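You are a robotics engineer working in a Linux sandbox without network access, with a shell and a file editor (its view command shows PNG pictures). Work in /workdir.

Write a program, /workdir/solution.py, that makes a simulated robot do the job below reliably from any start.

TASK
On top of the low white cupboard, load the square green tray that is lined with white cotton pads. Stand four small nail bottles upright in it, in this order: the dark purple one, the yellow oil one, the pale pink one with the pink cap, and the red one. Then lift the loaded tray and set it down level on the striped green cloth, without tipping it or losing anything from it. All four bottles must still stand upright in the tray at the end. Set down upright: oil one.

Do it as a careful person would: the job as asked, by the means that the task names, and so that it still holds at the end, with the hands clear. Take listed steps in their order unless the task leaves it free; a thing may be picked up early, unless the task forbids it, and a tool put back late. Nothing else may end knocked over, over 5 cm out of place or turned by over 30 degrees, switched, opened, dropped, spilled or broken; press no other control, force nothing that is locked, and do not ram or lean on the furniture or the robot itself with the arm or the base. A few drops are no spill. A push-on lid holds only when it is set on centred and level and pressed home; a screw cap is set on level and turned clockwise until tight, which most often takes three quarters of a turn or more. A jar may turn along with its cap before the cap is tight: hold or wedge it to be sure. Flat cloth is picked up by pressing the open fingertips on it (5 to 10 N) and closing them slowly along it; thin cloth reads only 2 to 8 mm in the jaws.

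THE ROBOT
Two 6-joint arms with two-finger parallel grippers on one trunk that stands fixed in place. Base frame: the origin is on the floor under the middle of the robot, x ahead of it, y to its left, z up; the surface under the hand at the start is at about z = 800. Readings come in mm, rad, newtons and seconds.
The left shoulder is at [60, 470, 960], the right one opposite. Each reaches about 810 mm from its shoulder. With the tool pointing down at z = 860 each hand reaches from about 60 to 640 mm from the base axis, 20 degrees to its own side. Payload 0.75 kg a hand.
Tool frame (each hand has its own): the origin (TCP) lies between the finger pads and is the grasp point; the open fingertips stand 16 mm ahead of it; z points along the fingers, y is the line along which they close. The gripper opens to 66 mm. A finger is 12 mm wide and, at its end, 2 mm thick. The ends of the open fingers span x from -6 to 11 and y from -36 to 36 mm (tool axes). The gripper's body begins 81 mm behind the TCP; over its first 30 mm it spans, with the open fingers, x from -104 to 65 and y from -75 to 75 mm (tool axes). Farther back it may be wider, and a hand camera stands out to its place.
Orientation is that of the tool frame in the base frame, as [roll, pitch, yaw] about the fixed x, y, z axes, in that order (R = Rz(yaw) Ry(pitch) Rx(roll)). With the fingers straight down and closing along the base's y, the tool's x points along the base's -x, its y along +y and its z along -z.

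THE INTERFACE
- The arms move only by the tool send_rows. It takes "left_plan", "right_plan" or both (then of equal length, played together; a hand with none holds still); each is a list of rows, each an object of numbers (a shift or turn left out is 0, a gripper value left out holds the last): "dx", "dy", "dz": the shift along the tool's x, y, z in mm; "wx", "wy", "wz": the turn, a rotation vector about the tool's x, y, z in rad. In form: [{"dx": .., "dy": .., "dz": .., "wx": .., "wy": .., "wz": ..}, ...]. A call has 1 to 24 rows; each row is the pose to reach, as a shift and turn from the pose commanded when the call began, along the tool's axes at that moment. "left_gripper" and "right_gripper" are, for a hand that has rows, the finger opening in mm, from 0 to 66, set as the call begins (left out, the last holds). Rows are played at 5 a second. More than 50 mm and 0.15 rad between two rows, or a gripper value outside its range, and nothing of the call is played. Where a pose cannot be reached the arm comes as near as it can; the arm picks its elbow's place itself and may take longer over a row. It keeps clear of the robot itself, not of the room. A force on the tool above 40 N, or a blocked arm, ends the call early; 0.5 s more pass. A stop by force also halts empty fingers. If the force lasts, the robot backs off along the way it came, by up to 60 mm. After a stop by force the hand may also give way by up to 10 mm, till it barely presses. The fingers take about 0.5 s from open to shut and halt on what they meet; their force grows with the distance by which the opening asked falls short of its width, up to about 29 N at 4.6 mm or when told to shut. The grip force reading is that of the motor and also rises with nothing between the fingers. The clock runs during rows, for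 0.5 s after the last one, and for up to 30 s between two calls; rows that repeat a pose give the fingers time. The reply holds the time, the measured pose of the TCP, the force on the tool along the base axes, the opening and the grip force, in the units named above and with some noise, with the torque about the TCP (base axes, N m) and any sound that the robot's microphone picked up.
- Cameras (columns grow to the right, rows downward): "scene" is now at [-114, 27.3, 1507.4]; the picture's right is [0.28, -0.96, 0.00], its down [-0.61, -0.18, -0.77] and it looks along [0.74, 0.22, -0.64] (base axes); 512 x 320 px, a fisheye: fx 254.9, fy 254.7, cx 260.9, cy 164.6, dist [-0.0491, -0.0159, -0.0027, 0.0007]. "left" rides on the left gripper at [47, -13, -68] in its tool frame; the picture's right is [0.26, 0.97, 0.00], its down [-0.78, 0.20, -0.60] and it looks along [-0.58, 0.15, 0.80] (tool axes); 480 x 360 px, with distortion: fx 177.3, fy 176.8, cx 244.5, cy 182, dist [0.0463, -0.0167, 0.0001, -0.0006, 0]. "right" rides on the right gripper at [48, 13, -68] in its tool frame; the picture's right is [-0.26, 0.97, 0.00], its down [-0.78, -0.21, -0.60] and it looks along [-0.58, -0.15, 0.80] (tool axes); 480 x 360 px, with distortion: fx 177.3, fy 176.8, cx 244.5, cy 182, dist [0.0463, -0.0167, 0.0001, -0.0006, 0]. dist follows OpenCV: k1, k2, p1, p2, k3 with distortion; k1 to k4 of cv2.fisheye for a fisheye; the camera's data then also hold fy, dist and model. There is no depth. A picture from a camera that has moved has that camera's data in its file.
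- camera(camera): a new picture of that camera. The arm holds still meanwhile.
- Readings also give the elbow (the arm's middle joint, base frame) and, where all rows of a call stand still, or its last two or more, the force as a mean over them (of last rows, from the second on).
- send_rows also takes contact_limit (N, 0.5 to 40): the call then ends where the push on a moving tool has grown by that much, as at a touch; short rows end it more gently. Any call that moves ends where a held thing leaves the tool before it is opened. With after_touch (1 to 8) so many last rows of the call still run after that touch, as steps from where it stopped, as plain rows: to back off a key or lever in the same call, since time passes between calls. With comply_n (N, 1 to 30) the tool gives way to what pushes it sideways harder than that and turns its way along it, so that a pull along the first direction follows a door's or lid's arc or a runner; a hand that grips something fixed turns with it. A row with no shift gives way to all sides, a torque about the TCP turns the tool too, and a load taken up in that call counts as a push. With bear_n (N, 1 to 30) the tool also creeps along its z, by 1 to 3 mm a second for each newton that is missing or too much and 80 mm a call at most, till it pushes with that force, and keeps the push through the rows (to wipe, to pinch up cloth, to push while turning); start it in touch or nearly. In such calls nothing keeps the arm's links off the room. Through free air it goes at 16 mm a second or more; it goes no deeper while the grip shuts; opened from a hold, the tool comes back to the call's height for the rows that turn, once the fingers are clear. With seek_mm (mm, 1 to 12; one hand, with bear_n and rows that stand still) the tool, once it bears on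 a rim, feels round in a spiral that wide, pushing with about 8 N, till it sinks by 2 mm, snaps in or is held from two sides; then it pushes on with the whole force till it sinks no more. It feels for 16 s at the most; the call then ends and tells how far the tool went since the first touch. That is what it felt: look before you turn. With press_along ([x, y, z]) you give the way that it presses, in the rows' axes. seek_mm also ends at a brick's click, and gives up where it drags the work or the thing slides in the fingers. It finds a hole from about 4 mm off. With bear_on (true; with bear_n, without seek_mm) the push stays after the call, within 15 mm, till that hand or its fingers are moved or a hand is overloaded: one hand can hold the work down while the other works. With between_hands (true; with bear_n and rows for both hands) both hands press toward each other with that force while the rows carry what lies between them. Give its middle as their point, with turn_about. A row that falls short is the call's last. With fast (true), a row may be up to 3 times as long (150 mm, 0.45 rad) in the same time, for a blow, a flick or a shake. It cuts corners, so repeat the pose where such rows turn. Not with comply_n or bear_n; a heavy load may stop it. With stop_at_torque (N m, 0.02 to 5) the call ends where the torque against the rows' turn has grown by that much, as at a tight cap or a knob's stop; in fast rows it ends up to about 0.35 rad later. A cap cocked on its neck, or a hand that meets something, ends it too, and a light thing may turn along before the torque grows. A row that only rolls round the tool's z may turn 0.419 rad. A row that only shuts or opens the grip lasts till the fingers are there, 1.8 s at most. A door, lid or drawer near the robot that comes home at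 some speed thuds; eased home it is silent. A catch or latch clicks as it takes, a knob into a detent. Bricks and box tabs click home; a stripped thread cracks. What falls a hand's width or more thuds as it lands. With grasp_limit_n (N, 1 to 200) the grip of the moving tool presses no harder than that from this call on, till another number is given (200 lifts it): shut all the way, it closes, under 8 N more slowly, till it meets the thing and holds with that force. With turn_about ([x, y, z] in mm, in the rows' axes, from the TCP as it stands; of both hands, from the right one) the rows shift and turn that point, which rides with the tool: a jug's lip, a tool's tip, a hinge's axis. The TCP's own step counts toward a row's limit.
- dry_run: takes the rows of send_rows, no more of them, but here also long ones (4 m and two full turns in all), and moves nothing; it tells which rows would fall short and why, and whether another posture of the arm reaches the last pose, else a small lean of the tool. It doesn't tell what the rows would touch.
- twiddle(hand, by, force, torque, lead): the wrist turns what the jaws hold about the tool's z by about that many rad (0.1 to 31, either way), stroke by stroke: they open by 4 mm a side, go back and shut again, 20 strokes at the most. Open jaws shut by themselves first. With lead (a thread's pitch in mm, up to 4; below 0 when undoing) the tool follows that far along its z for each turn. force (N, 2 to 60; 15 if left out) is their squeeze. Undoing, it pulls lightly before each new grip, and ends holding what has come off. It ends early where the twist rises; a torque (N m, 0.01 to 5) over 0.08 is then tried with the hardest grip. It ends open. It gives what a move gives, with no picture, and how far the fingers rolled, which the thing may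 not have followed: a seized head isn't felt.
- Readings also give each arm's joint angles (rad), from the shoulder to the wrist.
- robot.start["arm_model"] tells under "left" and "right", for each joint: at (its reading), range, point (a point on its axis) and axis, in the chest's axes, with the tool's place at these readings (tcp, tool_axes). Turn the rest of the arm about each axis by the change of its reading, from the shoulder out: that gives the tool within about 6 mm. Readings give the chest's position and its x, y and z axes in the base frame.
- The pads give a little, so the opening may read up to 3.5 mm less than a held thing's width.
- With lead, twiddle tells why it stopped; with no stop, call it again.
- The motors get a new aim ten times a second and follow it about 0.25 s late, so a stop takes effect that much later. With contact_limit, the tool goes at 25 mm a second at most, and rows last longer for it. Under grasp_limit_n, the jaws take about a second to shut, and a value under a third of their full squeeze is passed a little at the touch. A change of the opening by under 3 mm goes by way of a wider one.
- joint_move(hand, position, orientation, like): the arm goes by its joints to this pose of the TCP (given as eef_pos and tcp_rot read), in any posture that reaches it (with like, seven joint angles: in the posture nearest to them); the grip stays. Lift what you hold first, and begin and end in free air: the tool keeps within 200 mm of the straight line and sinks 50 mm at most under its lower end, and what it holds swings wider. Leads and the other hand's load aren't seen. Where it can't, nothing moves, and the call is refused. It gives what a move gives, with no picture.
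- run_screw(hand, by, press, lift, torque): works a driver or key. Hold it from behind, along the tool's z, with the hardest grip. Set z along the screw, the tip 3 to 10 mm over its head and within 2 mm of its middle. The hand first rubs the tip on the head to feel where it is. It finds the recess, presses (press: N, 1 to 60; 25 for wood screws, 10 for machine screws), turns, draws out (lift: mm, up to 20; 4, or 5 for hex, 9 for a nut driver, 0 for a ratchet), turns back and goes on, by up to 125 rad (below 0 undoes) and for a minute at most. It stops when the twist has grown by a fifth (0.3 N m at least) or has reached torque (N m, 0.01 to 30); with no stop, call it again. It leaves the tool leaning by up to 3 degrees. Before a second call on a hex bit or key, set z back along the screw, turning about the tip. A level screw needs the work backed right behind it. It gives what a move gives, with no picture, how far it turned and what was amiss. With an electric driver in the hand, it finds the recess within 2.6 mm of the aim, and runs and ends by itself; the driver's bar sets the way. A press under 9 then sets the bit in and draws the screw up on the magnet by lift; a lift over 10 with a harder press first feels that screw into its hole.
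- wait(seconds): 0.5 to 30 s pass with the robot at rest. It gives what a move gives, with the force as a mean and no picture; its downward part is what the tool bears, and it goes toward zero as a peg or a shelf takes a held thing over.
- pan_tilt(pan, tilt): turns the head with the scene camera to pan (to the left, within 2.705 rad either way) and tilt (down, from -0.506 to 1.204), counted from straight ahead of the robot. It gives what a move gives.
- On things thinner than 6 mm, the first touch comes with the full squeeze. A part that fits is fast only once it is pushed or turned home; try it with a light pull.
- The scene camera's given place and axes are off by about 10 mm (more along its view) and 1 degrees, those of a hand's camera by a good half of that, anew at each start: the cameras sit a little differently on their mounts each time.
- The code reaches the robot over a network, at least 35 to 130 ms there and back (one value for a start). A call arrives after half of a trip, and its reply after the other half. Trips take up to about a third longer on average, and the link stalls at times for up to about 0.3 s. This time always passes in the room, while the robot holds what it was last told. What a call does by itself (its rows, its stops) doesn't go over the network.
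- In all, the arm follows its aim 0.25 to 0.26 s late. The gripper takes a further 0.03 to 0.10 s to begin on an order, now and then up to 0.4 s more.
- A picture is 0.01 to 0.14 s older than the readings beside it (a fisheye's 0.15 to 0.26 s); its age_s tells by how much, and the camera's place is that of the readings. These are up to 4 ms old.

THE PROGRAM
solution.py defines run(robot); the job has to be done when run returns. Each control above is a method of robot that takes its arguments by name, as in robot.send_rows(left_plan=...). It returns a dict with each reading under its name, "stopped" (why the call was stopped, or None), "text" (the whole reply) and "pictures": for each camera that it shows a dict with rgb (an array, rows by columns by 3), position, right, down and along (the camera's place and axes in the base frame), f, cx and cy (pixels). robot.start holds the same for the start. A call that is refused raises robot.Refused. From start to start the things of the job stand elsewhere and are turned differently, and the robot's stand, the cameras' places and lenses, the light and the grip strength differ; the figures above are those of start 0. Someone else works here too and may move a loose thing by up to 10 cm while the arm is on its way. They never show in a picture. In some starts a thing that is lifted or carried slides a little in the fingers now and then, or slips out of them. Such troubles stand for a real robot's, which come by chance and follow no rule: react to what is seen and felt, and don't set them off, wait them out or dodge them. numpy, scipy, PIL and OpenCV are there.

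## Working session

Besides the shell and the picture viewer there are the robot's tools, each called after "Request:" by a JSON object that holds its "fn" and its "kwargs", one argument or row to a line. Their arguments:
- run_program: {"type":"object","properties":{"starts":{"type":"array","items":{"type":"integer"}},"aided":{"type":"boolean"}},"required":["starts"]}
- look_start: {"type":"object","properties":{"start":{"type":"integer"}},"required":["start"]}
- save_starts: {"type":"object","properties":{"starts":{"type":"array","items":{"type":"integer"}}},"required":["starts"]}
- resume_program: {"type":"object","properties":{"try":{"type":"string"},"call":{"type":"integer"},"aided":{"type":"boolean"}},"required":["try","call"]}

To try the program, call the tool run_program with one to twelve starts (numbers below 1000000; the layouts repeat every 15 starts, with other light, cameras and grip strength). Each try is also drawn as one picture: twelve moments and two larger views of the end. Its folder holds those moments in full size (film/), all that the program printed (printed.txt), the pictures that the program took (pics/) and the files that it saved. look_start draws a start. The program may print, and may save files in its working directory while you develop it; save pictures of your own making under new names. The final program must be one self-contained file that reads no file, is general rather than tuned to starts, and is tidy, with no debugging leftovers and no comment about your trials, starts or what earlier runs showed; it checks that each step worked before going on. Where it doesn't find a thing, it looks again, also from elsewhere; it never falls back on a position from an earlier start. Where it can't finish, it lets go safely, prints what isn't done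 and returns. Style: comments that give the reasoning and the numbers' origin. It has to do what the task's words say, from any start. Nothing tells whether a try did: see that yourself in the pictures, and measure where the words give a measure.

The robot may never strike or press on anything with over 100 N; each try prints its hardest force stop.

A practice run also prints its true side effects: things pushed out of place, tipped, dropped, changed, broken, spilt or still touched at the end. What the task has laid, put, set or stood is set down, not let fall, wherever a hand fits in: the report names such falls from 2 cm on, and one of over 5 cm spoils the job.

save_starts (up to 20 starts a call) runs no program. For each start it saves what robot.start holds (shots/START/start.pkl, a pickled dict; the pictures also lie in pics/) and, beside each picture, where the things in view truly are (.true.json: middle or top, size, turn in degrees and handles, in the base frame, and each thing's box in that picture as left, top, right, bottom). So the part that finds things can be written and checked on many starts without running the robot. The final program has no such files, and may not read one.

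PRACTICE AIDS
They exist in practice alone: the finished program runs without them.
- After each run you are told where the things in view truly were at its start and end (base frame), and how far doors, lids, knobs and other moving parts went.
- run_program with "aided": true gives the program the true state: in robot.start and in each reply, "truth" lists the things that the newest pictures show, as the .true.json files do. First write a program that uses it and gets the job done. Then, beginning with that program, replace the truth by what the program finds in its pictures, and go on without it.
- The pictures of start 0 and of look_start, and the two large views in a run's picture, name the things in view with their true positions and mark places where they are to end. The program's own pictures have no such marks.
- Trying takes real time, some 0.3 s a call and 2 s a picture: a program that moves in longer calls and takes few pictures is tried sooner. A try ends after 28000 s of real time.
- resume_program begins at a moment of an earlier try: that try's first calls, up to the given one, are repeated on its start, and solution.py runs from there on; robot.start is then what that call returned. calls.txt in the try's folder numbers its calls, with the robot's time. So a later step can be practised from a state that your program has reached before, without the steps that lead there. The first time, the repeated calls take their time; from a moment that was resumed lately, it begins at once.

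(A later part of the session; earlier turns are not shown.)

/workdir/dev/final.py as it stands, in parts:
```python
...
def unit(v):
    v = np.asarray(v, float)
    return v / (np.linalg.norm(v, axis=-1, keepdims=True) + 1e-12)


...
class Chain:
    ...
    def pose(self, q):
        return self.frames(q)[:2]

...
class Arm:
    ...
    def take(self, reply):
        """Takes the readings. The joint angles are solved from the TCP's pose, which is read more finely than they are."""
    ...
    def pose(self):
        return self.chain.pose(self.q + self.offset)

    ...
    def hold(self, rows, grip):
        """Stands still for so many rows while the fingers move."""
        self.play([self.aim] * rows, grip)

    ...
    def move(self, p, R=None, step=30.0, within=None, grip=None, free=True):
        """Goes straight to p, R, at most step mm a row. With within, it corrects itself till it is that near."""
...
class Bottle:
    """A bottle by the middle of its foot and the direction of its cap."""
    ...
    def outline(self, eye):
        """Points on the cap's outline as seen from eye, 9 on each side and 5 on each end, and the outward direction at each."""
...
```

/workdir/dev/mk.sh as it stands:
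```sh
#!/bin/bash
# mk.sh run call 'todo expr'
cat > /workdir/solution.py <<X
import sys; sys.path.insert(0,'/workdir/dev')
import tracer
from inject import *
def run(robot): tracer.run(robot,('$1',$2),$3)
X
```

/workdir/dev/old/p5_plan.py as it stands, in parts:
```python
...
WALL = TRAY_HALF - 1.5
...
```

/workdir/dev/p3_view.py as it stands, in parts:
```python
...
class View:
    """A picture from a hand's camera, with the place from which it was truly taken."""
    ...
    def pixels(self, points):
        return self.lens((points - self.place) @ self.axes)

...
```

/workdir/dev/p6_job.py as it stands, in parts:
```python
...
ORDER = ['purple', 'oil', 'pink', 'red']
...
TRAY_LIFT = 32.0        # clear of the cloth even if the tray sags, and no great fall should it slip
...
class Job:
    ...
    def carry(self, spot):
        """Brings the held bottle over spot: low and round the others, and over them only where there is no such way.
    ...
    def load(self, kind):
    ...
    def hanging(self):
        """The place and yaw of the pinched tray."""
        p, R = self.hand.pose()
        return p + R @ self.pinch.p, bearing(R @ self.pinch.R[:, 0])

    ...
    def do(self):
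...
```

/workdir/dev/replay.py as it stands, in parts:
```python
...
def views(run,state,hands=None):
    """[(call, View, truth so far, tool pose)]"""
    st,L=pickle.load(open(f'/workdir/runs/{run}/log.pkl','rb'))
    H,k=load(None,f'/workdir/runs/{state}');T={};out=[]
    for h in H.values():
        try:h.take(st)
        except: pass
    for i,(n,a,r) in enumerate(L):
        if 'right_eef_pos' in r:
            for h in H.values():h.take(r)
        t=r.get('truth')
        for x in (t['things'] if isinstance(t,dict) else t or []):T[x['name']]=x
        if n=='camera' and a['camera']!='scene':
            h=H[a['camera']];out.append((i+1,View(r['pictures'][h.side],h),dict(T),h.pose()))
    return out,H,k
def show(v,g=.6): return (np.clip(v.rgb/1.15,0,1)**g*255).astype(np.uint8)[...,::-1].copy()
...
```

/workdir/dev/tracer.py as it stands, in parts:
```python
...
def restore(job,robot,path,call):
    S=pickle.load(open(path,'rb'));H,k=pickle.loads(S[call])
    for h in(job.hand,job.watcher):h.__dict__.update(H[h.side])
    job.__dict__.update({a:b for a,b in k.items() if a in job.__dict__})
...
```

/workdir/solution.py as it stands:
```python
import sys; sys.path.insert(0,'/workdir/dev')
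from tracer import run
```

```bash
cd /workdir/dev; cat > inject.py <<'X'
from p6_job import *
def adopt(job):
    """takes the arms' readings as they are (a foreign run's moment), after a stop"""
    r=job.hand.robot.wait(seconds=0.5)
    for h in(job.hand,job.watcher):
        h.take(r);h.aim=h.q.copy()
def after_stop():
    def todo(job):
        adopt(job);job.upset=True
        return job.do()
    return todo
def drop_on_wall(side,along,off):
    """drops the held bottle with its axis off mm outside the wall that faces side (base frame)"""
    def todo(job):
        n=max(SIDES@job.tray[1].T,key=lambda n:n@side)
        job.carry(job.tray[0]+n*(WALL+off)+along*np.cross(UP,n)+2*UP)
        job.hand.hold(6,grip=50)
        job.upset=True
        return job.do()
    return todo
def drop_tray(part,lift=TRAY_LIFT,limit=None):
    """lets the lifted tray go part of the way to the cloth; limit: first weakens the grip so that it pivots"""
    def todo(job):
        hand=job.hand
        hand.move(hand.pose()[0]+lift*UP,step=5,free=False)
        p,yaw=job.hanging()
        if part:hand.move(hand.pose()[0]+part*(job.cloth[0]-p)*[1,1,0],step=10,free=False)
        try:
            if limit:
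                r=hand.robot.send_rows(right_plan=[{'dx':0}]*8,right_gripper=0,grasp_limit_n=limit)
                r=hand.robot.send_rows(right_plan=[{'dx':0}]*2,right_gripper=5,grasp_limit_n=200)
            hand.hold(3,grip=5);hand.hold(3,grip=0)
        except Mishap: pass
        job.upset=True
        return job.do()
    return todo
def refind(**was):
    def todo(job):
        for k,p in was.items(): job.bottles[k]=Bottle(k,np.r_[p,job.table+5])
        job.upset=True
        return job.do()
    return todo
X
./mk.sh 033_start10010 152 'after_stop()'; cat ../solution.py
```

```text
import sys; sys.path.insert(0,'/workdir/dev')
import tracer
from inject import *
def run(robot): tracer.run(robot,('033_start10010',152),after_stop())
```

Request:
{"fn": "resume_program", "kwargs": {
  "try": "029_start10010",
  "call": 152,
  "aided": true
}}

```text
start 10010: the program ran to its end; ended at 1507 s after 493 calls; force stops 0; side effects: red polish tipped; plum polish tipped; pink gel tipped; picture: runs/034_start10010/film.png
truly, at the start (base frame, mm): plum polish bottle middle [545.0, -90.0, 823.0], turned -90.0 degrees; pad tray top [431.0, -25.0, 804.0], turned -107.0 degrees; cuticle oil bottle middle [545.0, 10.0, 823.0], turned -90.0 degrees; pink gel bottle middle [500.0, 100.0, 823.0], turned -90.0 degrees; red polish bottle middle [390.0, 110.0, 823.0], turned -90.0 degrees; cotton pad tray middle [431.0, -25.0, 806.0], turned -107.0 degrees; small terry cloth middle [427.0, -252.0, 803.0], its own corners [[328.0, -148.0, 803.0], [322.0, -346.0, 803.0], [521.0, -352.0, 803.0], [527.0, -155.0, 803.0]], 100% lying open; red polish brush middle [390.0, 110.0, 841.0], turned -90.0 degrees; spray bottle trigger middle [363.0, 310.0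, 1025.0], turned to -0.0 degrees (shut 0.0, open 20.0); pink gel brush middle [500.0, 100.0, 841.0], turned -90.0 degrees; cotton pad middle [414.0, 8.0, 802.0], its own corners [[399.0, 43.0, 802.0], [383.0, -4.0, 802.0], [428.0, -27.0, 802.0], [444.0, 20.0, 802.0]], 100% lying open; cotton pad middle [397.0, -50.0, 802.0], its own corners [[380.0, -15.0, 802.0], [367.0, -63.0, 802.0], [413.0, -84.0, 802.0], [427.0, -35.0, 802.0]], 100% lying open; spray bottle middle [400.0, 310.0, 935.0], turned 0.0 degrees; cotton pad middle [455.0, -66.0, 802.0], its own corners [[435.0, -34.0, 802.0], [426.0, -83.0, 802.0], [475.0, -99.0, 802.0], [483.0, -49.0, 802.0]], 100% lying open; plum polish brush middle [545.0, -90.0, 841.0], turned -90.0 degrees; cuticle oil brush middle [545.0, 10.0, 841.0], turned -90.0 degrees
truly, at the end (base frame, mm): plum polish bottle middle [453.0, -144.0, 815.0], turned 39.0 degrees; pad tray top [435.0, -18.0, 804.0], turned -106.0 degrees; cuticle oil bottle middle [433.0, -245.0, 827.0], turned 25.0 degrees; pink gel bottle middle [391.0, 7.0, 817.0], turned -178.0 degrees; red polish bottle middle [427.0, 38.0, 819.0], turned -39.0 degrees; cotton pad tray middle [435.0, -18.0, 806.0], turned -106.0 degrees; small terry cloth middle [427.0, -252.0, 803.0], its own corners [[328.0, -148.0, 803.0], [322.0, -346.0, 803.0], [521.0, -352.0, 803.0], [526.0, -155.0, 803.0]], 100% lying open; cuticle oil brush middle [433.0, -245.0, 845.0], turned 25.0 degrees; plum polish brush middle [465.0, -157.0, 814.0], turned 39.0 degrees; cotton pad middle [457.0, -62.0, 802.0], its own corners [[436.0, -30.0, 802.0], [429.0, -80.0, 802.0], [478.0, -94.0, 802.0], [484.0, -44.0, 802.0]], 100% lying open; cotton pad middle [400.0, -46.0, 802.0], its own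 corners [[379.0, -14.0, 802.0], [372.0, -64.0, 802.0], [421.0, -77.0, 802.0], [428.0, -27.0, 802.0]], 100% lying open; cotton pad middle [414.0, 4.0, 807.0], its own corners [[402.0, 35.0, 802.0], [386.0, -3.0, 802.0], [430.0, -28.0, 803.0], [441.0, 11.0, 804.0]], 97% lying open; cotton pad middle [475.0, -2.0, 802.0], its own corners [[455.0, 31.0, 802.0], [446.0, -19.0, 802.0], [494.0, -35.0, 802.0], [503.0, 15.0, 802.0]], 100% lying open; spray bottle middle [400.0, 310.0, 935.0], turned 0.0 degrees; hand cream tube middle [620.0, -50.0, 865.0], turned 90.0 degrees; hand cream cap middle [620.0, -50.0, 806.0], turned 90.0 degrees
truly, parts that move: spray bottle trigger turns from 0 (shut) to 20 (open) degrees: -0 at the start, -0 to -0 on the way, -0 at the end; body lotion pump bottle pump slides from 0 (shut) to 13 (open) mm: -0 at the start, -0 to -0 on the way, -0 at the end
A step failed: the purple bottle is not to be seen.
A step failed: the purple bottle is not to be seen.
A step failed: the purple bottle is not to be seen.
A step failed: the fingers missed the pink bottle.
A step failed: the fallen purple bottle has rolled away.
A step failed: the fallen red bottle cannot be got at.
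A step failed: the fallen purple bottle cannot be got at.
A step failed: the fallen pink bottle cannot be got at.
A step failed: the fallen red bottle cannot be got at.
A step failed: the fallen purple bottle cannot be got at.
A step failed: the fallen pink bottle cannot be got at.
A step failed: the fallen red bottle cannot be got at.
Not done: the purple bottle is not stood in the tray; the oil bottle is not stood in the tray; the pink bottle is not stood in the tray; the red bottle is not stood in the tray; the loaded tray is not set down on the cloth.
```

```bash
cd /workdir/dev; cut -c1-250 ../runs/034_start10010/trace.txt; cat an30.py an32.py | head -60; cat p3_view.py
```

```text
2 278s free_hand
57 survey MISHAP the purple bottle is not to be seen
57 415s free_hand
111 survey MISHAP the purple bottle is not to be seen
111 551s free_hand
165 survey MISHAP the purple bottle is not to be seen
165 688s free_hand
239 884s survey tray (-6.6,0.4,0.0) cloth (-1.0,3.0,0.0) (7.2,14.1,-6.3) (-18.7,-17.4,28.2) (67.6,108.7,27.5) (6.4,14.2,-15.0) 0 ['the purple bottle is not stood in the tray'] true (435.0,-18.0,800.0) tilt 0 yaw -106.0
247 take_fallen MISHAP the fingers missed the pink bottle
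248 907s free_hand
275 974s survey tray (-6.6,0.4,0.0) cloth (-1.0,3.0,0.0) (-19.9,-17.3,23.4) (-17.6,-19.3,28.4) (-6.4,-22.9,21.8) (-16.6,-20.1,19.3) 0 ['the purple bottle is not stood in the tray'] true (435.0,-18.0,800.0) tilt 0 yaw -106.0
283 995s take_fallen purple tool (20.9,0.0,9.1) err (-17.6,-16.7,23.1) tilt 88.8 true (481.0,-15.0,794.0) tilt 87 yaw -43.0 w 27.5
306 1051s fetch purple (446.9,-143.4,811.8) (66.8,-74.4,0.1) true (453.0,-144.0,792.0) tilt 91 yaw 39.0
306 right_up MISHAP the fallen purple bottle has rolled away
306 1051s free_hand
319 1080s survey tray (-6.3,0.2,0.0) cloth (-1.0,3.0,0.0) (-22.2,17.2,24.0) (-15.9,-20.3,27.6) (-7.3,-22.5,21.2) (-17.3,-20.0,20.1) 0 ['the purple bottle is not stood in the tray'] true (435.0,-18.0,800.0) tilt 0 yaw -106.0
324 1097s take_fallen oil tool (17.2,0.0,-0.8) err (-17.9,-19.9,26.5) tilt 104.0 true (497.0,53.0,799.0) tilt 106 yaw -14.0 w 28.2
340 1142s fetch oil (407.2,-234.9,814.7) (-83.7,54.7,-0.1) true (414.0,-235.0,795.0) tilt 94 yaw 59.0
348 1162s take_fallen oil tool (51.7,0.0,48.3) err (16.5,-13.1,22.6) tilt 90.2 true (413.0,-235.0,795.0) tilt 93 yaw 56.0 w 17.0
351 1169s in_hand oil tool (51.1,0.0,49.8) err (-1.6,-1.0,-0.3) tilt 1.2 true (438.0,-251.0,814.0) tilt 12 yaw 25.0 w 17.3
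359 1188s right_up oil true (433.0,-245.0,804.0) tilt 0 yaw 25.0
359 fetch MISHAP the fallen red bottle cannot be got at
359 1188s free_hand
381 1241s survey tray (-6.2,0.3,0.0) cloth (-1.0,3.0,0.0) (-21.8,17.3,23.7) (-5.9,0.2,1.9) (-7.1,-22.7,21.0) (-17.8,-19.9,20.2) 0 ['the purple bottle is not stood in the tray'] true (435.0,-18.0,800.0) tilt 0 yaw -106.0
381 fetch MISHAP the fallen purple bottle cannot be got at
381 1241s free_hand
401 1289s survey tray (-6.3,0.3,0.0) cloth (-1.0,3.0,0.0) (-21.9,17.1,24.4) (-5.8,0.6,-0.3) (-6.8,-22.6,20.8) (-17.9,-19.9,20.8) 0 ['the purple bottle is not stood in the tray'] true (435.0,-18.0,800.0) tilt 0 yaw -106.0
401 fetch MISHAP the fallen pink bottle cannot be got at
401 1289s free_hand
429 1354s survey tray (-6.4,0.3,0.0) cloth (-1.0,3.0,0.0) (-21.4,17.5,23.8) (-6.4,-0.2,0.1) (-6.9,-22.7,20.7) (-17.8,-20.0,21.5) 0 ['the purple bottle is not stood in the tray'] true (435.0,-18.0,800.0) tilt 0 yaw -106.0
429 fetch MISHAP the fallen red bottle cannot be got at
429 1354s free_hand
451 1406s survey tray (-6.4,0.4,0.0) cloth (-1.0,3.0,0.0) (-21.6,17.5,23.4) (-6.4,-0.1,1.4) (-7.0,-22.5,20.4) (-18.3,-19.7,21.7) 0 ['the purple bottle is not stood in the tray'] true (435.0,-18.0,800.0) tilt 0 yaw -106.0
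451 fetch MISHAP the fallen purple bottle cannot be got at
451 1406s free_hand
473 1459s survey tray (-6.6,0.2,0.0) cloth (-1.0,3.0,0.0) (-22.3,16.9,25.4) (-6.2,-0.1,2.0) (-7.1,-22.6,20.2) (-18.2,-19.7,21.9) 0 ['the purple bottle is not stood in the tray'] true (435.0,-18.0,800.0) tilt 0 yaw -106.0
473 fetch MISHAP the fallen pink bottle cannot be got at
473 1459s free_hand
493 1507s survey tray (-6.1,0.3,0.0) cloth (-1.0,3.0,0.0) (-21.4,17.9,22.3) (-5.9,0.6,-0.2) (-6.8,-22.6,20.0) (-18.1,-20.0,22.5) 0 ['the purple bottle is not stood in the tray'] true (435.0,-18.0,800.0) tilt 0 yaw -106.0
493 fetch MISHAP the fallen red bottle cannot be got at
493 1507s free_hand
RESULT ['the purple bottle is not stood in the tray', 'the oil bottle is not stood in the tray', 'the pink bottle is not stood in the tray', 'the red bottle is not stood in the tray', 'the loaded tray is not set down on the cloth'] True
from p6_job import *
import pickle,tracer,sys
from replay import show
np.set_printoptions(precision=2,suppress=True,linewidth=200)
class R: pass
def job_at(run,call,root='018_start17'):
    r=R();r.start=pickle.load(open(f'/workdir/runs/{root}/log.pkl','rb'))[0]
    j=Job(r);tracer.restore(j,r,f'/workdir/runs/{run}/snaps.pkl',call);return j
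def draw(v,p,Rm,im,c,s=2):
    cs=[p+Rm@(TRAY_HALF*(n+np.cross(UP,n))+UP*h) for h in(0,12) for n in SIDES]
    for a,b in [(0,1),(1,2),(2,3),(3,0),(4,5),(5,6),(6,7),(7,4)]:
        uv=v.pixels(np.linspace(cs[a],cs[b],30))
        for u in uv: cv2.circle(im,tuple(int(x) for x in (u+.5)*s),1,c,-1)
if __name__=='__main__':
    j=job_at('023_start17',40)
    st,a,b=pickle.load(open('/workdir/runs/025_start17/pp.pkl','rb'))
    j.hand.take(st);j.watcher.take(st)
    v=View(a['pictures']['right'],j.hand);im=cv2.resize(show(v,.5),None,fx=2,fy=2,interpolation=cv2.INTER_CUBIC);im0=im.copy()
    draw(v,*j.hanging(),im,(0,0,255))
    j=job_at('023_start17',43);_,L=pickle.load(open('/workdir/runs/023_start17/log.pkl','rb'))
    j.hand.take(L[44][2]);j.watcher.take(L[44][2]);v=View(L[45][2]['pictures']['left'],j.watcher)
    (p,Rh),tray=j.hand.pose(),j.hanging()
    fit=TrayFit([v],*tray,spread=(2,2,2,.1,.1,.05),pivot=p+Rh@FINGER_END,ground=CLOTH_GREEN)
    print(fit.good,fit.counts,fit.expected,np.degrees(turn_of(fit.R@tray[1].T)),fit.p-tray[0])
    s=8;im2=cv2.resize(show(v,.7),None,fx=s,fy=s,interpolation=cv2.INTER_CUBIC);im3=im2.copy();draw(v,*tray,im2,(0,0,255),s);draw(v,fit.p,fit.R,im2,(255,0,0),s)
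    for u in fit.edges[0][2]:cv2.circle(im2,tuple(int(x) for x in (u+.5)*s),2,(0,255,255),-1)
    c=(v.pixels(tray[0])*s).astype(int);cr=lambda im:im[c[1]-180:c[1]+180,c[0]-240:c[0]+240]
    cv2.imwrite('/workdir/view/a.png',np.vstack([im,np.hstack([cr(im3),cr(im2)])]))
from an30 import *
def vw(j,L,c):
    for n,a,r in L[:c]:
        if 'right_eef_pos' in r:last=r
    j.hand.take(last);j.watcher.take(last);n,a,r=L[c-1];h=j.hand if a['camera']=='right' else j.watcher
    return View(r['pictures'][h.side],h)
if __name__=='__main__':
  _,L=pickle.load(open('/workdir/runs/023_start17/log.pkl','rb'));ims=[]
  for snap,cs in[(25,(31,32)),(72,(78,79)),(99,(105,106))]:
    j=job_at('023_start17',snap);V=[vw(j,L,c) for c in cs]
    for some in(V,V[:1],V[1:]):
        f=j.fit_tray(some,*j.tray,j.bottles.values());print(snap,len(some),f.good,f.sure,getattr(f,'counts',0),getattr(f,'expected',0),f.p-j.tray[0],[len(e[1]) for e in f.edges])
    f=j.fit_tray(V,*j.tray,j.bottles.values());row=[]
    for v,e in zip(V,f.edges):
        im=show(v,.6);draw(v,*j.tray,im,(0,0,255),1)
        for u in e[2]:cv2.circle(im,tuple(int(x) for x in u+.5),1,(255,0,0),-1)
        row.append(im)
    ims.append(np.hstack(row))
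  cv2.imwrite('/workdir/view/a.png',np.vstack(ims))
from p2_arm import *
#--
# ---------------------------------------------------------------- The hands' cameras

# A finger in the tool frame, with y counted from its inner face, as measured in the hand camera's pictures:
# the corners of its outline round the tip, and its sections at six heights.
FINGER = np.array([[15.6, 16.2, -15.0], [10.4, 0.0, 16.0], [0.0, 0.0, 16.0], [-14.5, 3.9, -25.0]])
FINGER_SECTIONS = [(16, (0, 10.4), (0, 2)), (-15, (-12, 16.5), (3, 17.5)), (-27, (-18, 18), (4, 22)),
                   (-42, (-26, 27), (5, 27)), (-55, (-25, 27), (6, 30)), (-70, (-21, 21), (7, 29))]
FINGER_HULL = np.array([[[x, y, z] for x in xs for y in ys] for z, xs, ys in FINGER_SECTIONS], float)
FINGER_END = np.array([5.2, 0.0, 16.0])     # the middle between the fingers' ends
# A hand camera is given as off by a good half of 10 mm and 1 degree.
MOUNT_SPREAD = np.array([7.0, 7.0, 7.0, 0.01, 0.01, 0.01])
# The hand is given as off by 2 to 6 degrees; this shares them out over the joints. The forearm's roll has the most play.
OFFSET_SPREAD = np.radians([1.5, 1.0, 1.0, 3.0, 1.2, 1.5])


def sample(image, uv):
    if image.ndim == 3:
        return np.stack([sample(image[..., k], uv) for k in range(3)], -1)
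    return map_coordinates(image, [uv[..., 1], uv[..., 0]], order=1, mode='nearest')


def normals(uv, ahead):
    """Unit vectors across the picture's lines from uv to ahead."""
    t = unit(ahead - uv)
    return np.stack([t[..., 1], -t[..., 0]], -1)


def fingers(points, width):
    """Points of one finger, placed on both at this opening."""
    one = points + [0, width / 2, 0]
    return one, one * [1, -1, 1]


def camera_axes(picture):
    return Rotation.from_matrix(np.c_[picture['right'], picture['down'], picture['along']]).as_matrix()


def balanced(rgb):
    """The picture scaled so that white is 1, 1, 1. The commonest tint of its brightest third is taken for the cupboard's."""
    soft = cv2.GaussianBlur(rgb, (0, 0), 2)[::3, ::3].reshape(-1, 3)
    light = soft.mean(1)
    bright = light >= np.percentile(light, 65)
    tint = soft[bright] / (light[bright, None] + 1e-3)
    white = np.median(tint, 0)
    for _ in range(3):
        near = np.linalg.norm(tint - white, axis=1) < 0.05
        white = np.median(tint[near], 0) if near.sum() > 20 else white
    return (rgb / (white * np.median(light[bright]) + 1e-3)).astype(np.float32)


class View:
    """A picture from a hand's camera, with the place from which it was truly taken."""

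    def __init__(self, picture, hand):
        self.picture, self.hand, self.q, self.width = picture, hand, hand.q.copy(), hand.width
        self.rgb = balanced(picture['rgb'].astype(np.float32))
        self.size = np.array(self.rgb.shape[1::-1])
        self.light = cv2.GaussianBlur(self.rgb.mean(2), (0, 0), 0.7)
        # How much each pixel is like a cap, from 0 to 1. Black: dark in red, but not the tray's dark green.
        # Pink: a little redder than green, but neither brown (lacking blue) nor the polish's red (lacking green).
        r, g, b = np.moveaxis(cv2.GaussianBlur(self.rgb, (0, 0), 0.6), -1, 0)
        self.black = np.clip(1 - np.maximum(r, 2 * g - r) / 0.7, 0, 1)
        self.pink = np.clip(np.minimum(r - g, 0.28 + 2 * (b - g)) / (r + g + 0.2), 0, 0.2) / 0.16 \
            * np.clip(4 * g / (r + 0.01) - 1, 0, 1)
        # The arm may have crept since its last readings; the camera's given place tells the joint angles of the moment.
        R = camera_axes(picture) @ hand.mount_R.T
        q = hand.chain.solve(np.array(picture['position']) - R @ hand.mount_p, R, hand.q)
        if q is not None:
            self.q = q
        self.update()

    def update(self):
        """Takes the camera's place, and the part of the picture that the fingers leave free, from the calibration."""
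        self.place, self.axes = self.hand.camera(self.q)
        free = np.ones(self.light.shape, np.uint8)
        for finger in fingers(FINGER_HULL, self.width):
            uv = np.clip(self.tool_pixels(finger), -3000, 3000).astype(np.int32)
            for k in range(len(uv) - 1):
                cv2.fillConvexPoly(free, cv2.convexHull(uv[k:k + 2].reshape(-1, 2)), 0)
        self.free = cv2.erode(free, np.ones((5, 5), np.uint8))

    def lens(self, points):
        """Pixels of points given in the camera's axes."""
        c, d = self.picture, self.picture['dist']
        x, y = np.moveaxis(points[..., :2] / np.maximum(points[..., 2:], 1.0), -1, 0)
        r2 = np.minimum(x * x + y * y, 3.2)     # the picture's corners; beyond them the polynomial folds back
        k = 1 + r2 * (d[0] + r2 * (d[1] + r2 * d[4]))
        u = x * k + 2 * d[2] * x * y + d[3] * (r2 + 2 * x * x)
        v = y * k + 2 * d[3] * x * y + d[2] * (r2 + 2 * y * y)
        return np.stack([c['f'] * u + c['cx'], c['fy'] * v + c['cy']], -1)

    def pixels(self, points):
        return self.lens((points - self.place) @ self.axes)

    def tool_pixels(self, points, mount=None):
        """Pixels of points given in the tool frame."""
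        p, R = self.hand.camera_on_tool(mount)
        return self.lens((points - p) @ R)

    def shows(self, uv):
        """Which pixels lie in the picture and off the fingers."""
        inside = ((uv > 2) & (uv < self.size - 3)).all(-1)
        i = np.clip(np.round(uv), 0, self.size - 1).astype(int)
        return inside & (self.free[i[..., 1], i[..., 0]] > 0)

    def behind(self, points, bottles):
        """Which points the bottles hide."""
        sight = points[:, None] + np.arange(3, 150, 5.0)[:, None] * unit(self.place - points)[:, None]
        return np.any([b.distance(sight).min(1) < 3 for b in bottles] + [np.zeros(len(points), bool)], 0)

    def teal(self, ground):
        """Green less red, and 0 on a ground with this much green over red, whether that is lit or shaded."""
        return cv2.GaussianBlur(self.rgb[..., 1] - ground * self.rgb[..., 0], (0, 0), 0.6)


def find_edges(image, uv, normal, span, rate):
    """Seeks, within span pixels along each normal, the best place where the image falls.
    rate(before, fall, after) scores the places. Gives the pixels found and their scores."""
    s = np.arange(-span - 3, span + 3.01, 0.25)
    along = normal[:, ::-1] * [1, -1]
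    line = uv[:, None] + s[:, None] * normal[:, None]
    profile = np.mean([sample(image, line + k * along[:, None]) for k in (-1, 0, 1)], 0)
    fall = -4 * gaussian_filter1d(profile, 2, axis=1, order=1)
    peak = (np.abs(s) <= span) & (fall >= np.roll(fall, 1, 1)) & (fall >= np.roll(fall, -1, 1))
    score = np.where(peak, rate(np.roll(profile, 10, 1), fall, np.roll(profile, -10, 1)), -1)
    row, i = np.arange(len(uv)), np.clip(score.argmax(1), 1, len(s) - 2)
    a, b, c = fall[row, i - 1], fall[row, i], fall[row, i + 1]
    at = s[i] + 0.25 * np.clip((a - c) / (2 * (a - 2 * b + c) - 1e-9), -1, 1)      # the top of a parabola
    return uv + at[:, None] * normal, score[row, i]


class Hand(Arm):
    """An arm with its camera."""

    def __init__(self, robot, side):
        super().__init__(robot, side)
        picture, (p, R) = robot.start['pictures'][side], self.pose()
        self.mount_p, self.mount_R = (picture['position'] - p) @ R, R.T @ camera_axes(picture)
        self.mount = np.zeros(6)        # the camera's true shift and turn from its given place on the tool
        self.mount_seen = None          # what the fingers' outline says of that, and its weight

    def camera_on_tool(self, mount=None):
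        mount = self.mount if mount is None else mount
        return self.mount_p + mount[:3], turn(mount[3:]) @ self.mount_R

    def camera(self, q, offset=None, mount=None):
        p, R = self.chain.pose(q + (self.offset if offset is None else offset))
        place, axes = self.camera_on_tool(mount)
        return p + R @ place, R @ axes

    def look(self):
        return View(self.robot.camera(camera=self.side)['pictures'][self.side], self)


def finger_outline(width):
    """Points on both fingers' outlines (tool frame), and the outline's direction at each."""
    points, tangents = [], []
    for sign, ends in zip((1, -1), fingers(FINGER, width)):
        for k, part in enumerate((np.linspace(0.1, 0.9, 14), np.linspace(0.3, 0.7, 5), np.linspace(0.1, 0.9, 14))):
            points.append(ends[k] + part[:, None] * (ends[k + 1] - ends[k]))
            tangents.append(np.tile(sign * unit(ends[k + 1] - ends[k]), (len(part), 1)))
    return np.vstack(points), np.vstack(tangents)


def fit_mount(hand, views):
    """Finds where the camera truly sits from the outline of the black fingertips. True if it did."""
    def outward(view, points, tangents, mount):
        uv = view.tool_pixels(points, mount)
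        return uv, -normals(uv, view.tool_pixels(points + 0.1 * tangents, mount))

    # First roughly: of all shifts within three times the spread, the one with dark inside the outline and light outside.
    shifts = np.stack(np.meshgrid(*[np.arange(-21, 22, 2.0)] * 3), -1).reshape(-1, 1, 3)
    score = 0
    for view in views:
        points, tangents = (a[::2] for a in finger_outline(view.width))
        _, normal = outward(view, points, tangents, np.zeros(6))
        uv = view.tool_pixels(points - shifts, np.zeros(6))
        image = np.minimum(cv2.GaussianBlur(view.light, (0, 0), 2), 0.6)
        score = score + (sample(image, uv + 3 * normal) - sample(image, uv - 3 * normal)).sum(1)
    mount = np.r_[shifts[score.argmax(), 0], 0, 0, 0]
    for span in (8, 4, 2):
        found = []
        for view in views:
            points, tangents = finger_outline(view.width)
            uv, normal = outward(view, points, tangents, mount)
            uv, score = find_edges(-view.light, uv, normal, span, lambda a, fall, b: fall * (a > -0.4))
            ok = score > 0.05
            found.append((view, points[ok], uv[ok], normal[ok]))

        def misses(x):
            return np.concatenate([((v.tool_pixels(p, x) - uv) * n).sum(1) for v, p, uv, n in found] + [0.5 * x / MOUNT_SPREAD])
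        fit = least_squares(misses, mount, loss='soft_l1', f_scale=0.4, x_scale=MOUNT_SPREAD)
        mount = fit.x
    if (np.abs(fit.fun[:-6]) < 0.8).sum() < 0.6 * len(views) * len(finger_outline(0)[0]):
        return False
    hand.mount = mount
    # The errors are alike all along an edge, so each counts as a whole pixel, though they scatter by a tenth.
    hand.mount_seen = mount, np.linalg.cholesky(fit.jac.T @ fit.jac).T
    return True


# ---------------------------------------------------------------- The tray and the cloth

# The tray is 130 x 130 x 12 mm, with walls 3 mm thick and its padded floor 2 mm up. Its pose is that of its underside's middle.
TRAY_HALF, TRAY_HIGH, TRAY_FLOOR = 65.0, 12.0, 2.0
WALL = TRAY_HALF - 1.5          # from the tray's middle to a wall's
SIDES = np.array([[1.0, 0, 0], [0, 1.0, 0], [-1.0, 0, 0], [0, -1.0, 0]])
# The cloth is 200 x 200 x 5 mm, and between its stripes a fifth greener than red.
CLOTH_HALF, CLOTH_HIGH, CLOTH_GREEN = 100.0, 5.0, 1.2
# Things are sought all over the level that the right hand reaches, on a grid of 3 mm: about a pixel from afar.
MAP_STEP = 3.0
MAP_X, MAP_Y = np.arange(150, 760, MAP_STEP), np.arange(-600, 400, MAP_STEP)


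def corners(tray):
    return [tray[0] + TRAY_HALF * tray[1] @ (n + np.cross(UP, n)) for n in SIDES]


def off_middle(points, square):
    """How far the points are from the middle of the tray or cloth, along the farther of its two axes."""
    return np.abs((points - square[0]) @ square[1])[..., :2].max(-1)


def tray_outline(eye):
    """Points on the tray's outline (tray frame), and their walls: a wall's foot where its outer face shows, else its top."""
    s = np.linspace(-60, 60, 40)[:, None]
    points = [TRAY_HALF * n + s * np.cross(UP, n) + UP * (0 if eye @ n > TRAY_HALF else TRAY_HIGH) for n in SIDES]
    return np.vstack(points), np.repeat(np.arange(4), len(s))


class TrayFit:
    """The tray's pose, fitted from p, R to its green outline in the views.
    spans: how many pixels each round seeks the edges; spread: how far the tray may be shifted and turned;
    ground: green over red of what lies round it. good: edges were found both ways; sure: on three walls or more."""

    def __init__(self, views, p, R, spans=(8, 4, 2.5), spread=(20, 20, 2, 0.01, 0.01, 0.1), ground=1.0, bottles=()):
        self.p, self.R, self.good, self.sure = p, R, False, False
        x = np.zeros(6)

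        def misses(x):
            return np.concatenate([((v.pixels(p + x[:3] + points @ (turn(x[3:]) @ R).T) - uv) * n).sum(1)
                                   for v, points, uv, n in self.edges])
        for span in spans:
            self.edges, walls, expected = [], [], 0
            for view in views:
                points, wall = tray_outline(self.R.T @ (view.place - self.p))
                world = self.p + points @ self.R.T
                uv = view.pixels(world)
                normal = normals(uv, view.pixels(world + np.cross(UP, SIDES[wall]) @ self.R.T))
                normal *= np.sign(((view.pixels(world + SIDES[wall] @ self.R.T) - uv) * normal).sum(1))[:, None]
                # The robot is black: where the picture is, the other arm hides the tray.
                shown = view.shows(uv) & ~view.behind(world, bottles) & (sample(view.light, uv + 3 * normal) > 0.2)
                uv, score = find_edges(view.teal(ground), uv, normal, span, lambda a, fall, b: fall - 0.3 * np.abs(b))
                ok = shown & (score > 0.012) & view.shows(uv) & (sample(view.light, uv + 3 * normal) > 0.2)
                self.edges.append((view, points[ok], uv[ok], normal[ok]))
                walls, expected = np.r_[walls, wall[ok]], expected + shown.sum()
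            if len(walls) < 12:
                return
            x = robust_fit(misses, x, np.array(spread, float), span / 6)
            self.p, self.R = p + x[:3], turn(x[3:]) @ R
        close = np.abs(misses(x)) < 1.0
        parts = np.split(close, np.cumsum([len(e[1]) for e in self.edges]))
        self.edges = [(e[0], *(a[ok] for a in e[1:])) for e, ok in zip(self.edges, parts)]
        counts = np.bincount(walls[close].astype(int), minlength=4)
        self.good = min(counts[::2].sum(), counts[1::2].sum()) >= 10 and close.sum() >= 0.5 * expected
        self.sure = self.good and np.sort(counts)[1] >= 8 and close.sum() >= 0.6 * expected


def level_grid(xs, ys, z):
    return np.stack(np.meshgrid(xs, ys, [z], indexing='ij'), -1)[:, :, 0]


def from_above(views, z, value):
    """Maps value(rgb) on the level z; near and steep views count most. Gives the map and where any view shows it."""
    grid, total, weight = level_grid(MAP_X, MAP_Y, z), 0, 0
    for view in views:
        uv = view.pixels(grid).astype(np.float32)
        rgb = cv2.remap(cv2.GaussianBlur(view.rgb, (0, 0), 0.8), uv[..., 0], uv[..., 1], cv2.INTER_LINEAR)
        away = np.linalg.norm(grid - view.place, axis=-1)
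        w = view.shows(uv) * (view.place[2] - z) / away ** 3 * (away < 6 * (view.place[2] - z))
        total, weight = total + w * value(rgb), weight + w
    return (total / (weight + 1e-12)).astype(np.float32), (weight > 0).astype(np.float32)


def tealness(rgb):
    """How much greener than red, up to the tray's 0.2; nothing where blue is lacking too, as in leaf green."""
    r, g, b = np.moveaxis(rgb, -1, 0)
    return np.clip(np.minimum(g - r, 1.5 * (b - r)) / (g + r + 0.15), 0, 0.2)


def match(image, seen, pattern, half, least_seen):
    """Finds a square pattern(u, v) -> (value, weight) in a map, by correlation over the part that is seen.
    Gives the correlation, the place and the turn."""
    steps = int(half * 1.42 / MAP_STEP)
    x, y = np.meshgrid(*[np.arange(-steps, steps + 1) * MAP_STEP] * 2, indexing='ij')
    best = -1, None, None
    for a in np.radians(np.arange(0, 90, 5)):
        u, v = np.abs(x * np.cos(a) + y * np.sin(a)), np.abs(y * np.cos(a) - x * np.sin(a))
        value, weight = map(np.float32, pattern(u, v))
        weight /= weight.sum()

        def mean(picture, kernel):
            return cv2.filter2D(picture * seen, -1, kernel * weight, borderType=cv2.BORDER_CONSTANT)
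        n = np.maximum(mean(1, 1), 1e-3)
        mi, mv = mean(image, 1) / n, mean(1, value) / n
        spread = (np.maximum(mean(image * image, 1) / n - mi * mi, 0) + 1e-4) \
            * (np.maximum(mean(1, value * value) / n - mv * mv, 0) + 1e-3)
        score = (mean(image, value) / n - mi * mv) / np.sqrt(spread) * n ** 0.3 * (n > least_seen)
        i, j = np.unravel_index(score.argmax(), score.shape)
        if score[i, j] > best[0]:
            best = score[i, j], np.array([MAP_X[i], MAP_Y[j], 0]), a
    return best


def tray_pattern(u, v):
    """A green frame and cross round four white pads of 50 mm, on a ground that isn't green. The pads lie a few mm askew."""
    far, near = np.maximum(u, v), np.minimum(u, v)
    return (far < 67) & ((far > 55) | (near < 5)), (far < 78) & ~((near > 4) & (near < 11) & (far < 55))


def seek_tray(views, table):
    """The tray's rough pose, or None. Bottles in it spoil the pattern, so a weak match will do; TrayFit has the last word."""
    score, p, a = match(*from_above(views, table + TRAY_HIGH / 2, tealness), tray_pattern, 78, 0.3)
    return (p + table * UP, yawed(a)) if score > 0.35 else None


def cloth_pattern(u, v):
    """A greenish square on a ground that isn't; only its border counts, as the tray may stand on it."""
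    far = np.maximum(u, v)
    return far < CLOTH_HALF, (far > CLOTH_HALF - 45) & (far < CLOTH_HALF + 15)


def seek_cloth(views, table, tray):
    """The cloth's pose, or None. Its stripes are made to count no more than the pale green between them."""
    image, seen = from_above(views, table + 3, lambda rgb: np.minimum(tealness(rgb), 0.05) * 4)
    seen *= off_middle(level_grid(MAP_X, MAP_Y, table), tray) > TRAY_HALF + 6
    score, p, a = match(image, seen, cloth_pattern, CLOTH_HALF + 15, 0.4)
    return (p + table * UP, yawed(a)) if score > 0.5 else None


def calibrate(hands, fits, table):
    """Finds the joints' offsets and the cameras' mounts under which the tray lies still and level in all the fits.
    Gives the tray's pose, and for each fit its edges' mean miss in pixels."""
    start = [np.r_[h.offset, h.mount] for h in hands] + [fits[-1].p[:2], [table, bearing(fits[-1].R[:, 0])]]
    scale = np.r_[np.tile(np.r_[OFFSET_SPREAD, MOUNT_SPREAD], len(hands)), 5, 5, 5, 0.02]

    def misses(x):
        out = []
        for fit in fits:
            view, points, uv, normal = fit.edges[0]
            k = 12 * hands.index(view.hand)
            place, axes = view.hand.camera(view.q, x[k:k + 6], x[k + 6:k + 12])
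            R = yawed(x[-1] + np.round((bearing(fit.R[:, 0]) - x[-1]) / (np.pi / 2)) * np.pi / 2)
            seen = view.lens((points[::3] @ R.T + x[-4:-1] - place) @ axes)
            out.append(((seen - uv[::3]) * normal[::3]).sum(1))
        for hand, own in zip(hands, x[:-4].reshape(-1, 12)):
            out += [own[:6] / OFFSET_SPREAD, hand.mount_seen[1] @ (own[6:] - hand.mount_seen[0])]
        return np.concatenate(out + [[(x[-2] - table) / 4]])       # the cupboard's height is known to some 4 mm
    best = least_squares(misses, np.concatenate(start), x_scale=scale, loss='soft_l1', f_scale=2.0, max_nfev=20)
    for hand, own in zip(hands, best.x[:-4].reshape(-1, 12)):
        hand.offset, hand.mount = own[:6], own[6:]
    ends = np.cumsum([len(f.edges[0][1][::3]) for f in fits])
    return (best.x[-4:-1], yawed(best.x[-1])), [np.abs(part).mean() for part in np.split(best.fun, ends)[:-1]]


class Pinch:
    """The tray as the fingers hold it by a wall. The camera rides with them, so the green cross on the tray's floor
    stays where it is in its pictures unless the tray moves in the fingers."""

    def __init__(self, view, tray, bottles):
        p, R = view.hand.pose()
        self.p, self.R, self.squeeze = (tray[0] - p) @ R, R.T @ tray[1], view.hand.squeeze
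        s = np.arange(-57, 58, 2.0)
        floor = tray[0] + level_grid(s, s, TRAY_FLOOR).reshape(-1, 3) @ tray[1].T
        self.floor = (floor[view.shows(view.pixels(floor)) & ~view.behind(floor, bottles)] - p) @ R
        self.patterns = [self.pattern(view, image, np.zeros(6)) for image in self.images(view)]

    @staticmethod
    def images(view):
        """Green against red, as the camera gives them, blurred without the fingers; the coarsest blur spans 10 degrees of sag."""
        r, g, _ = np.moveaxis(cv2.GaussianBlur(view.picture['rgb'].astype(np.float32), (0, 0), 1.5), -1, 0)
        green, free = np.clip((g - r) / (g + r + 10), -0.08, 0.2), view.free.astype(np.float32)
        return [cv2.GaussianBlur(green * free, (0, 0), k) / (cv2.GaussianBlur(free, (0, 0), k) + 1e-3) for k in (12, 6, 3)]

    def pattern(self, view, image, x):
        """The floor's green, with the tray shifted and turned by x about the fingers' end."""
        green = sample(image, view.tool_pixels(FINGER_END + x[:3] + (self.floor - FINGER_END) @ turn(x[3:]).T))
        return (green - green.mean()) / (green.std() + 1e-6)

    def sag(self, view):
        """How far the tray has turned about its wall since the fingers shut; that is the way its weight pulls."""
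        x, spread = np.zeros(6), np.array([1, 0.2, 1, 0.1, 0.003, 0.003])
        for image, pattern in zip(self.images(view), self.patterns):
            x = robust_fit(lambda x: self.pattern(view, image, x) - pattern, x, spread, 0.5)
        return abs(x[3])
```

```bash
cd /workdir/dev; cat replay.py | head -30; cat > off.py <<'X'
"""offline helpers: a Job at a snapshot, views from a log"""
from p6_job import *
import pickle,tracer,sys,types,functools
from replay import show
np.set_printoptions(precision=2,suppress=True,linewidth=200)
@functools.cache
def log(run): return pickle.load(open(f'/workdir/runs/{run}/log.pkl','rb'))
def job_at(run,call):
    r=types.SimpleNamespace(start=log(run)[0]);j=Job(r);tracer.restore(j,r,f'/workdir/runs/{run}/snaps.pkl',call);return j
def snaps(run): return sorted(pickle.load(open(f'/workdir/runs/{run}/snaps.pkl','rb')))
def vw(j,run,c):
    L=log(run)[1];last=log(run)[0]
    for n,a,r in L[:c]:
        if 'right_eef_pos' in r:last=r
    j.hand.take(last);j.watcher.take(last);n,a,r=L[c-1];h=j.hand if a['camera']=='right' else j.watcher
    v=View(r['pictures'][h.side],h);v.call=c;return v
def cams(run,a,b): return [i+1 for i,(n,_,_) in enumerate(log(run)[1]) if n=='camera' and a<=i+1<=b]
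def truth(run,c,after=0):
    T={}
    for n,a,r in log(run)[1][after:c]:
        t=r.get('truth')
        for x in (t['things'] if isinstance(t,dict) else t or []):T[x['name']]=x
    out={}
    for k in ORDER:
        b,c_=T.get(tracer.N[k]),T.get(tracer.N[k].replace('bottle','brush'))
        if b and c_:
            ax=unit(np.array(c_['centre'])-b['centre']);out[k]=Bottle(k,np.array(b['centre'])-23*ax,ax)
    return out
COL=dict(purple=(255,0,255),oil=(0,255,255),pink=(255,200,0),red=(0,0,255))
def drawb(v,b,im,s=1,c=None):
    for u in v.pixels(b.outline(v.place)[0]):cv2.circle(im,tuple(int(x) for x in (u+.5)*s),1,c or COL[b.kind],-1)
def sheet(ims,cols,path='/workdir/view/a.png'):
    ims=ims+[ims[0]*0]*(-len(ims)%cols)
    cv2.imwrite(path,np.vstack([np.hstack(ims[k:k+cols]) for k in range(0,len(ims),cols)]))
def pic(v,bs=(),g=.6):
    im=np.ascontiguousarray(show(v,g))
    for b in bs:drawb(v,b,im)
    cv2.putText(im,str(getattr(v,'call','')),(3,14),0,.5,(0,255,255),1);return im
X
cat > an40.py <<'X'
from off import *
run='034_start10010';j=job_at(run,2);cs=cams(run,1,57);print(cs)
sheet([pic(vw(j,run,c)) for c in cs[4:16]],4)
X
python3 an40.py
```

```text
from p3_view import *
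from exp1 import load
import pickle
np.set_printoptions(precision=2,suppress=True,linewidth=200)
def views(run,state,hands=None):
    """[(call, View, truth so far, tool pose)]"""
    st,L=pickle.load(open(f'/workdir/runs/{run}/log.pkl','rb'))
    H,k=load(None,f'/workdir/runs/{state}');T={};out=[]
    for h in H.values():
        try:h.take(st)
        except: pass
    for i,(n,a,r) in enumerate(L):
        if 'right_eef_pos' in r:
            for h in H.values():h.take(r)
        t=r.get('truth')
        for x in (t['things'] if isinstance(t,dict) else t or []):T[x['name']]=x
        if n=='camera' and a['camera']!='scene':
            h=H[a['camera']];out.append((i+1,View(r['pictures'][h.side],h),dict(T),h.pose()))
    return out,H,k
def show(v,g=.6): return (np.clip(v.rgb/1.15,0,1)**g*255).astype(np.uint8)[...,::-1].copy()
NAMES=['plum polish bottle','cuticle oil bottle','pink gel bottle','red polish bottle']
[4, 6, 8, 10, 12, 14, 16, 18, 20, 22, 24, 26, 28, 30, 32, 34, 36, 38, 40, 42, 44, 46, 48, 50, 52, 54, 57]
```

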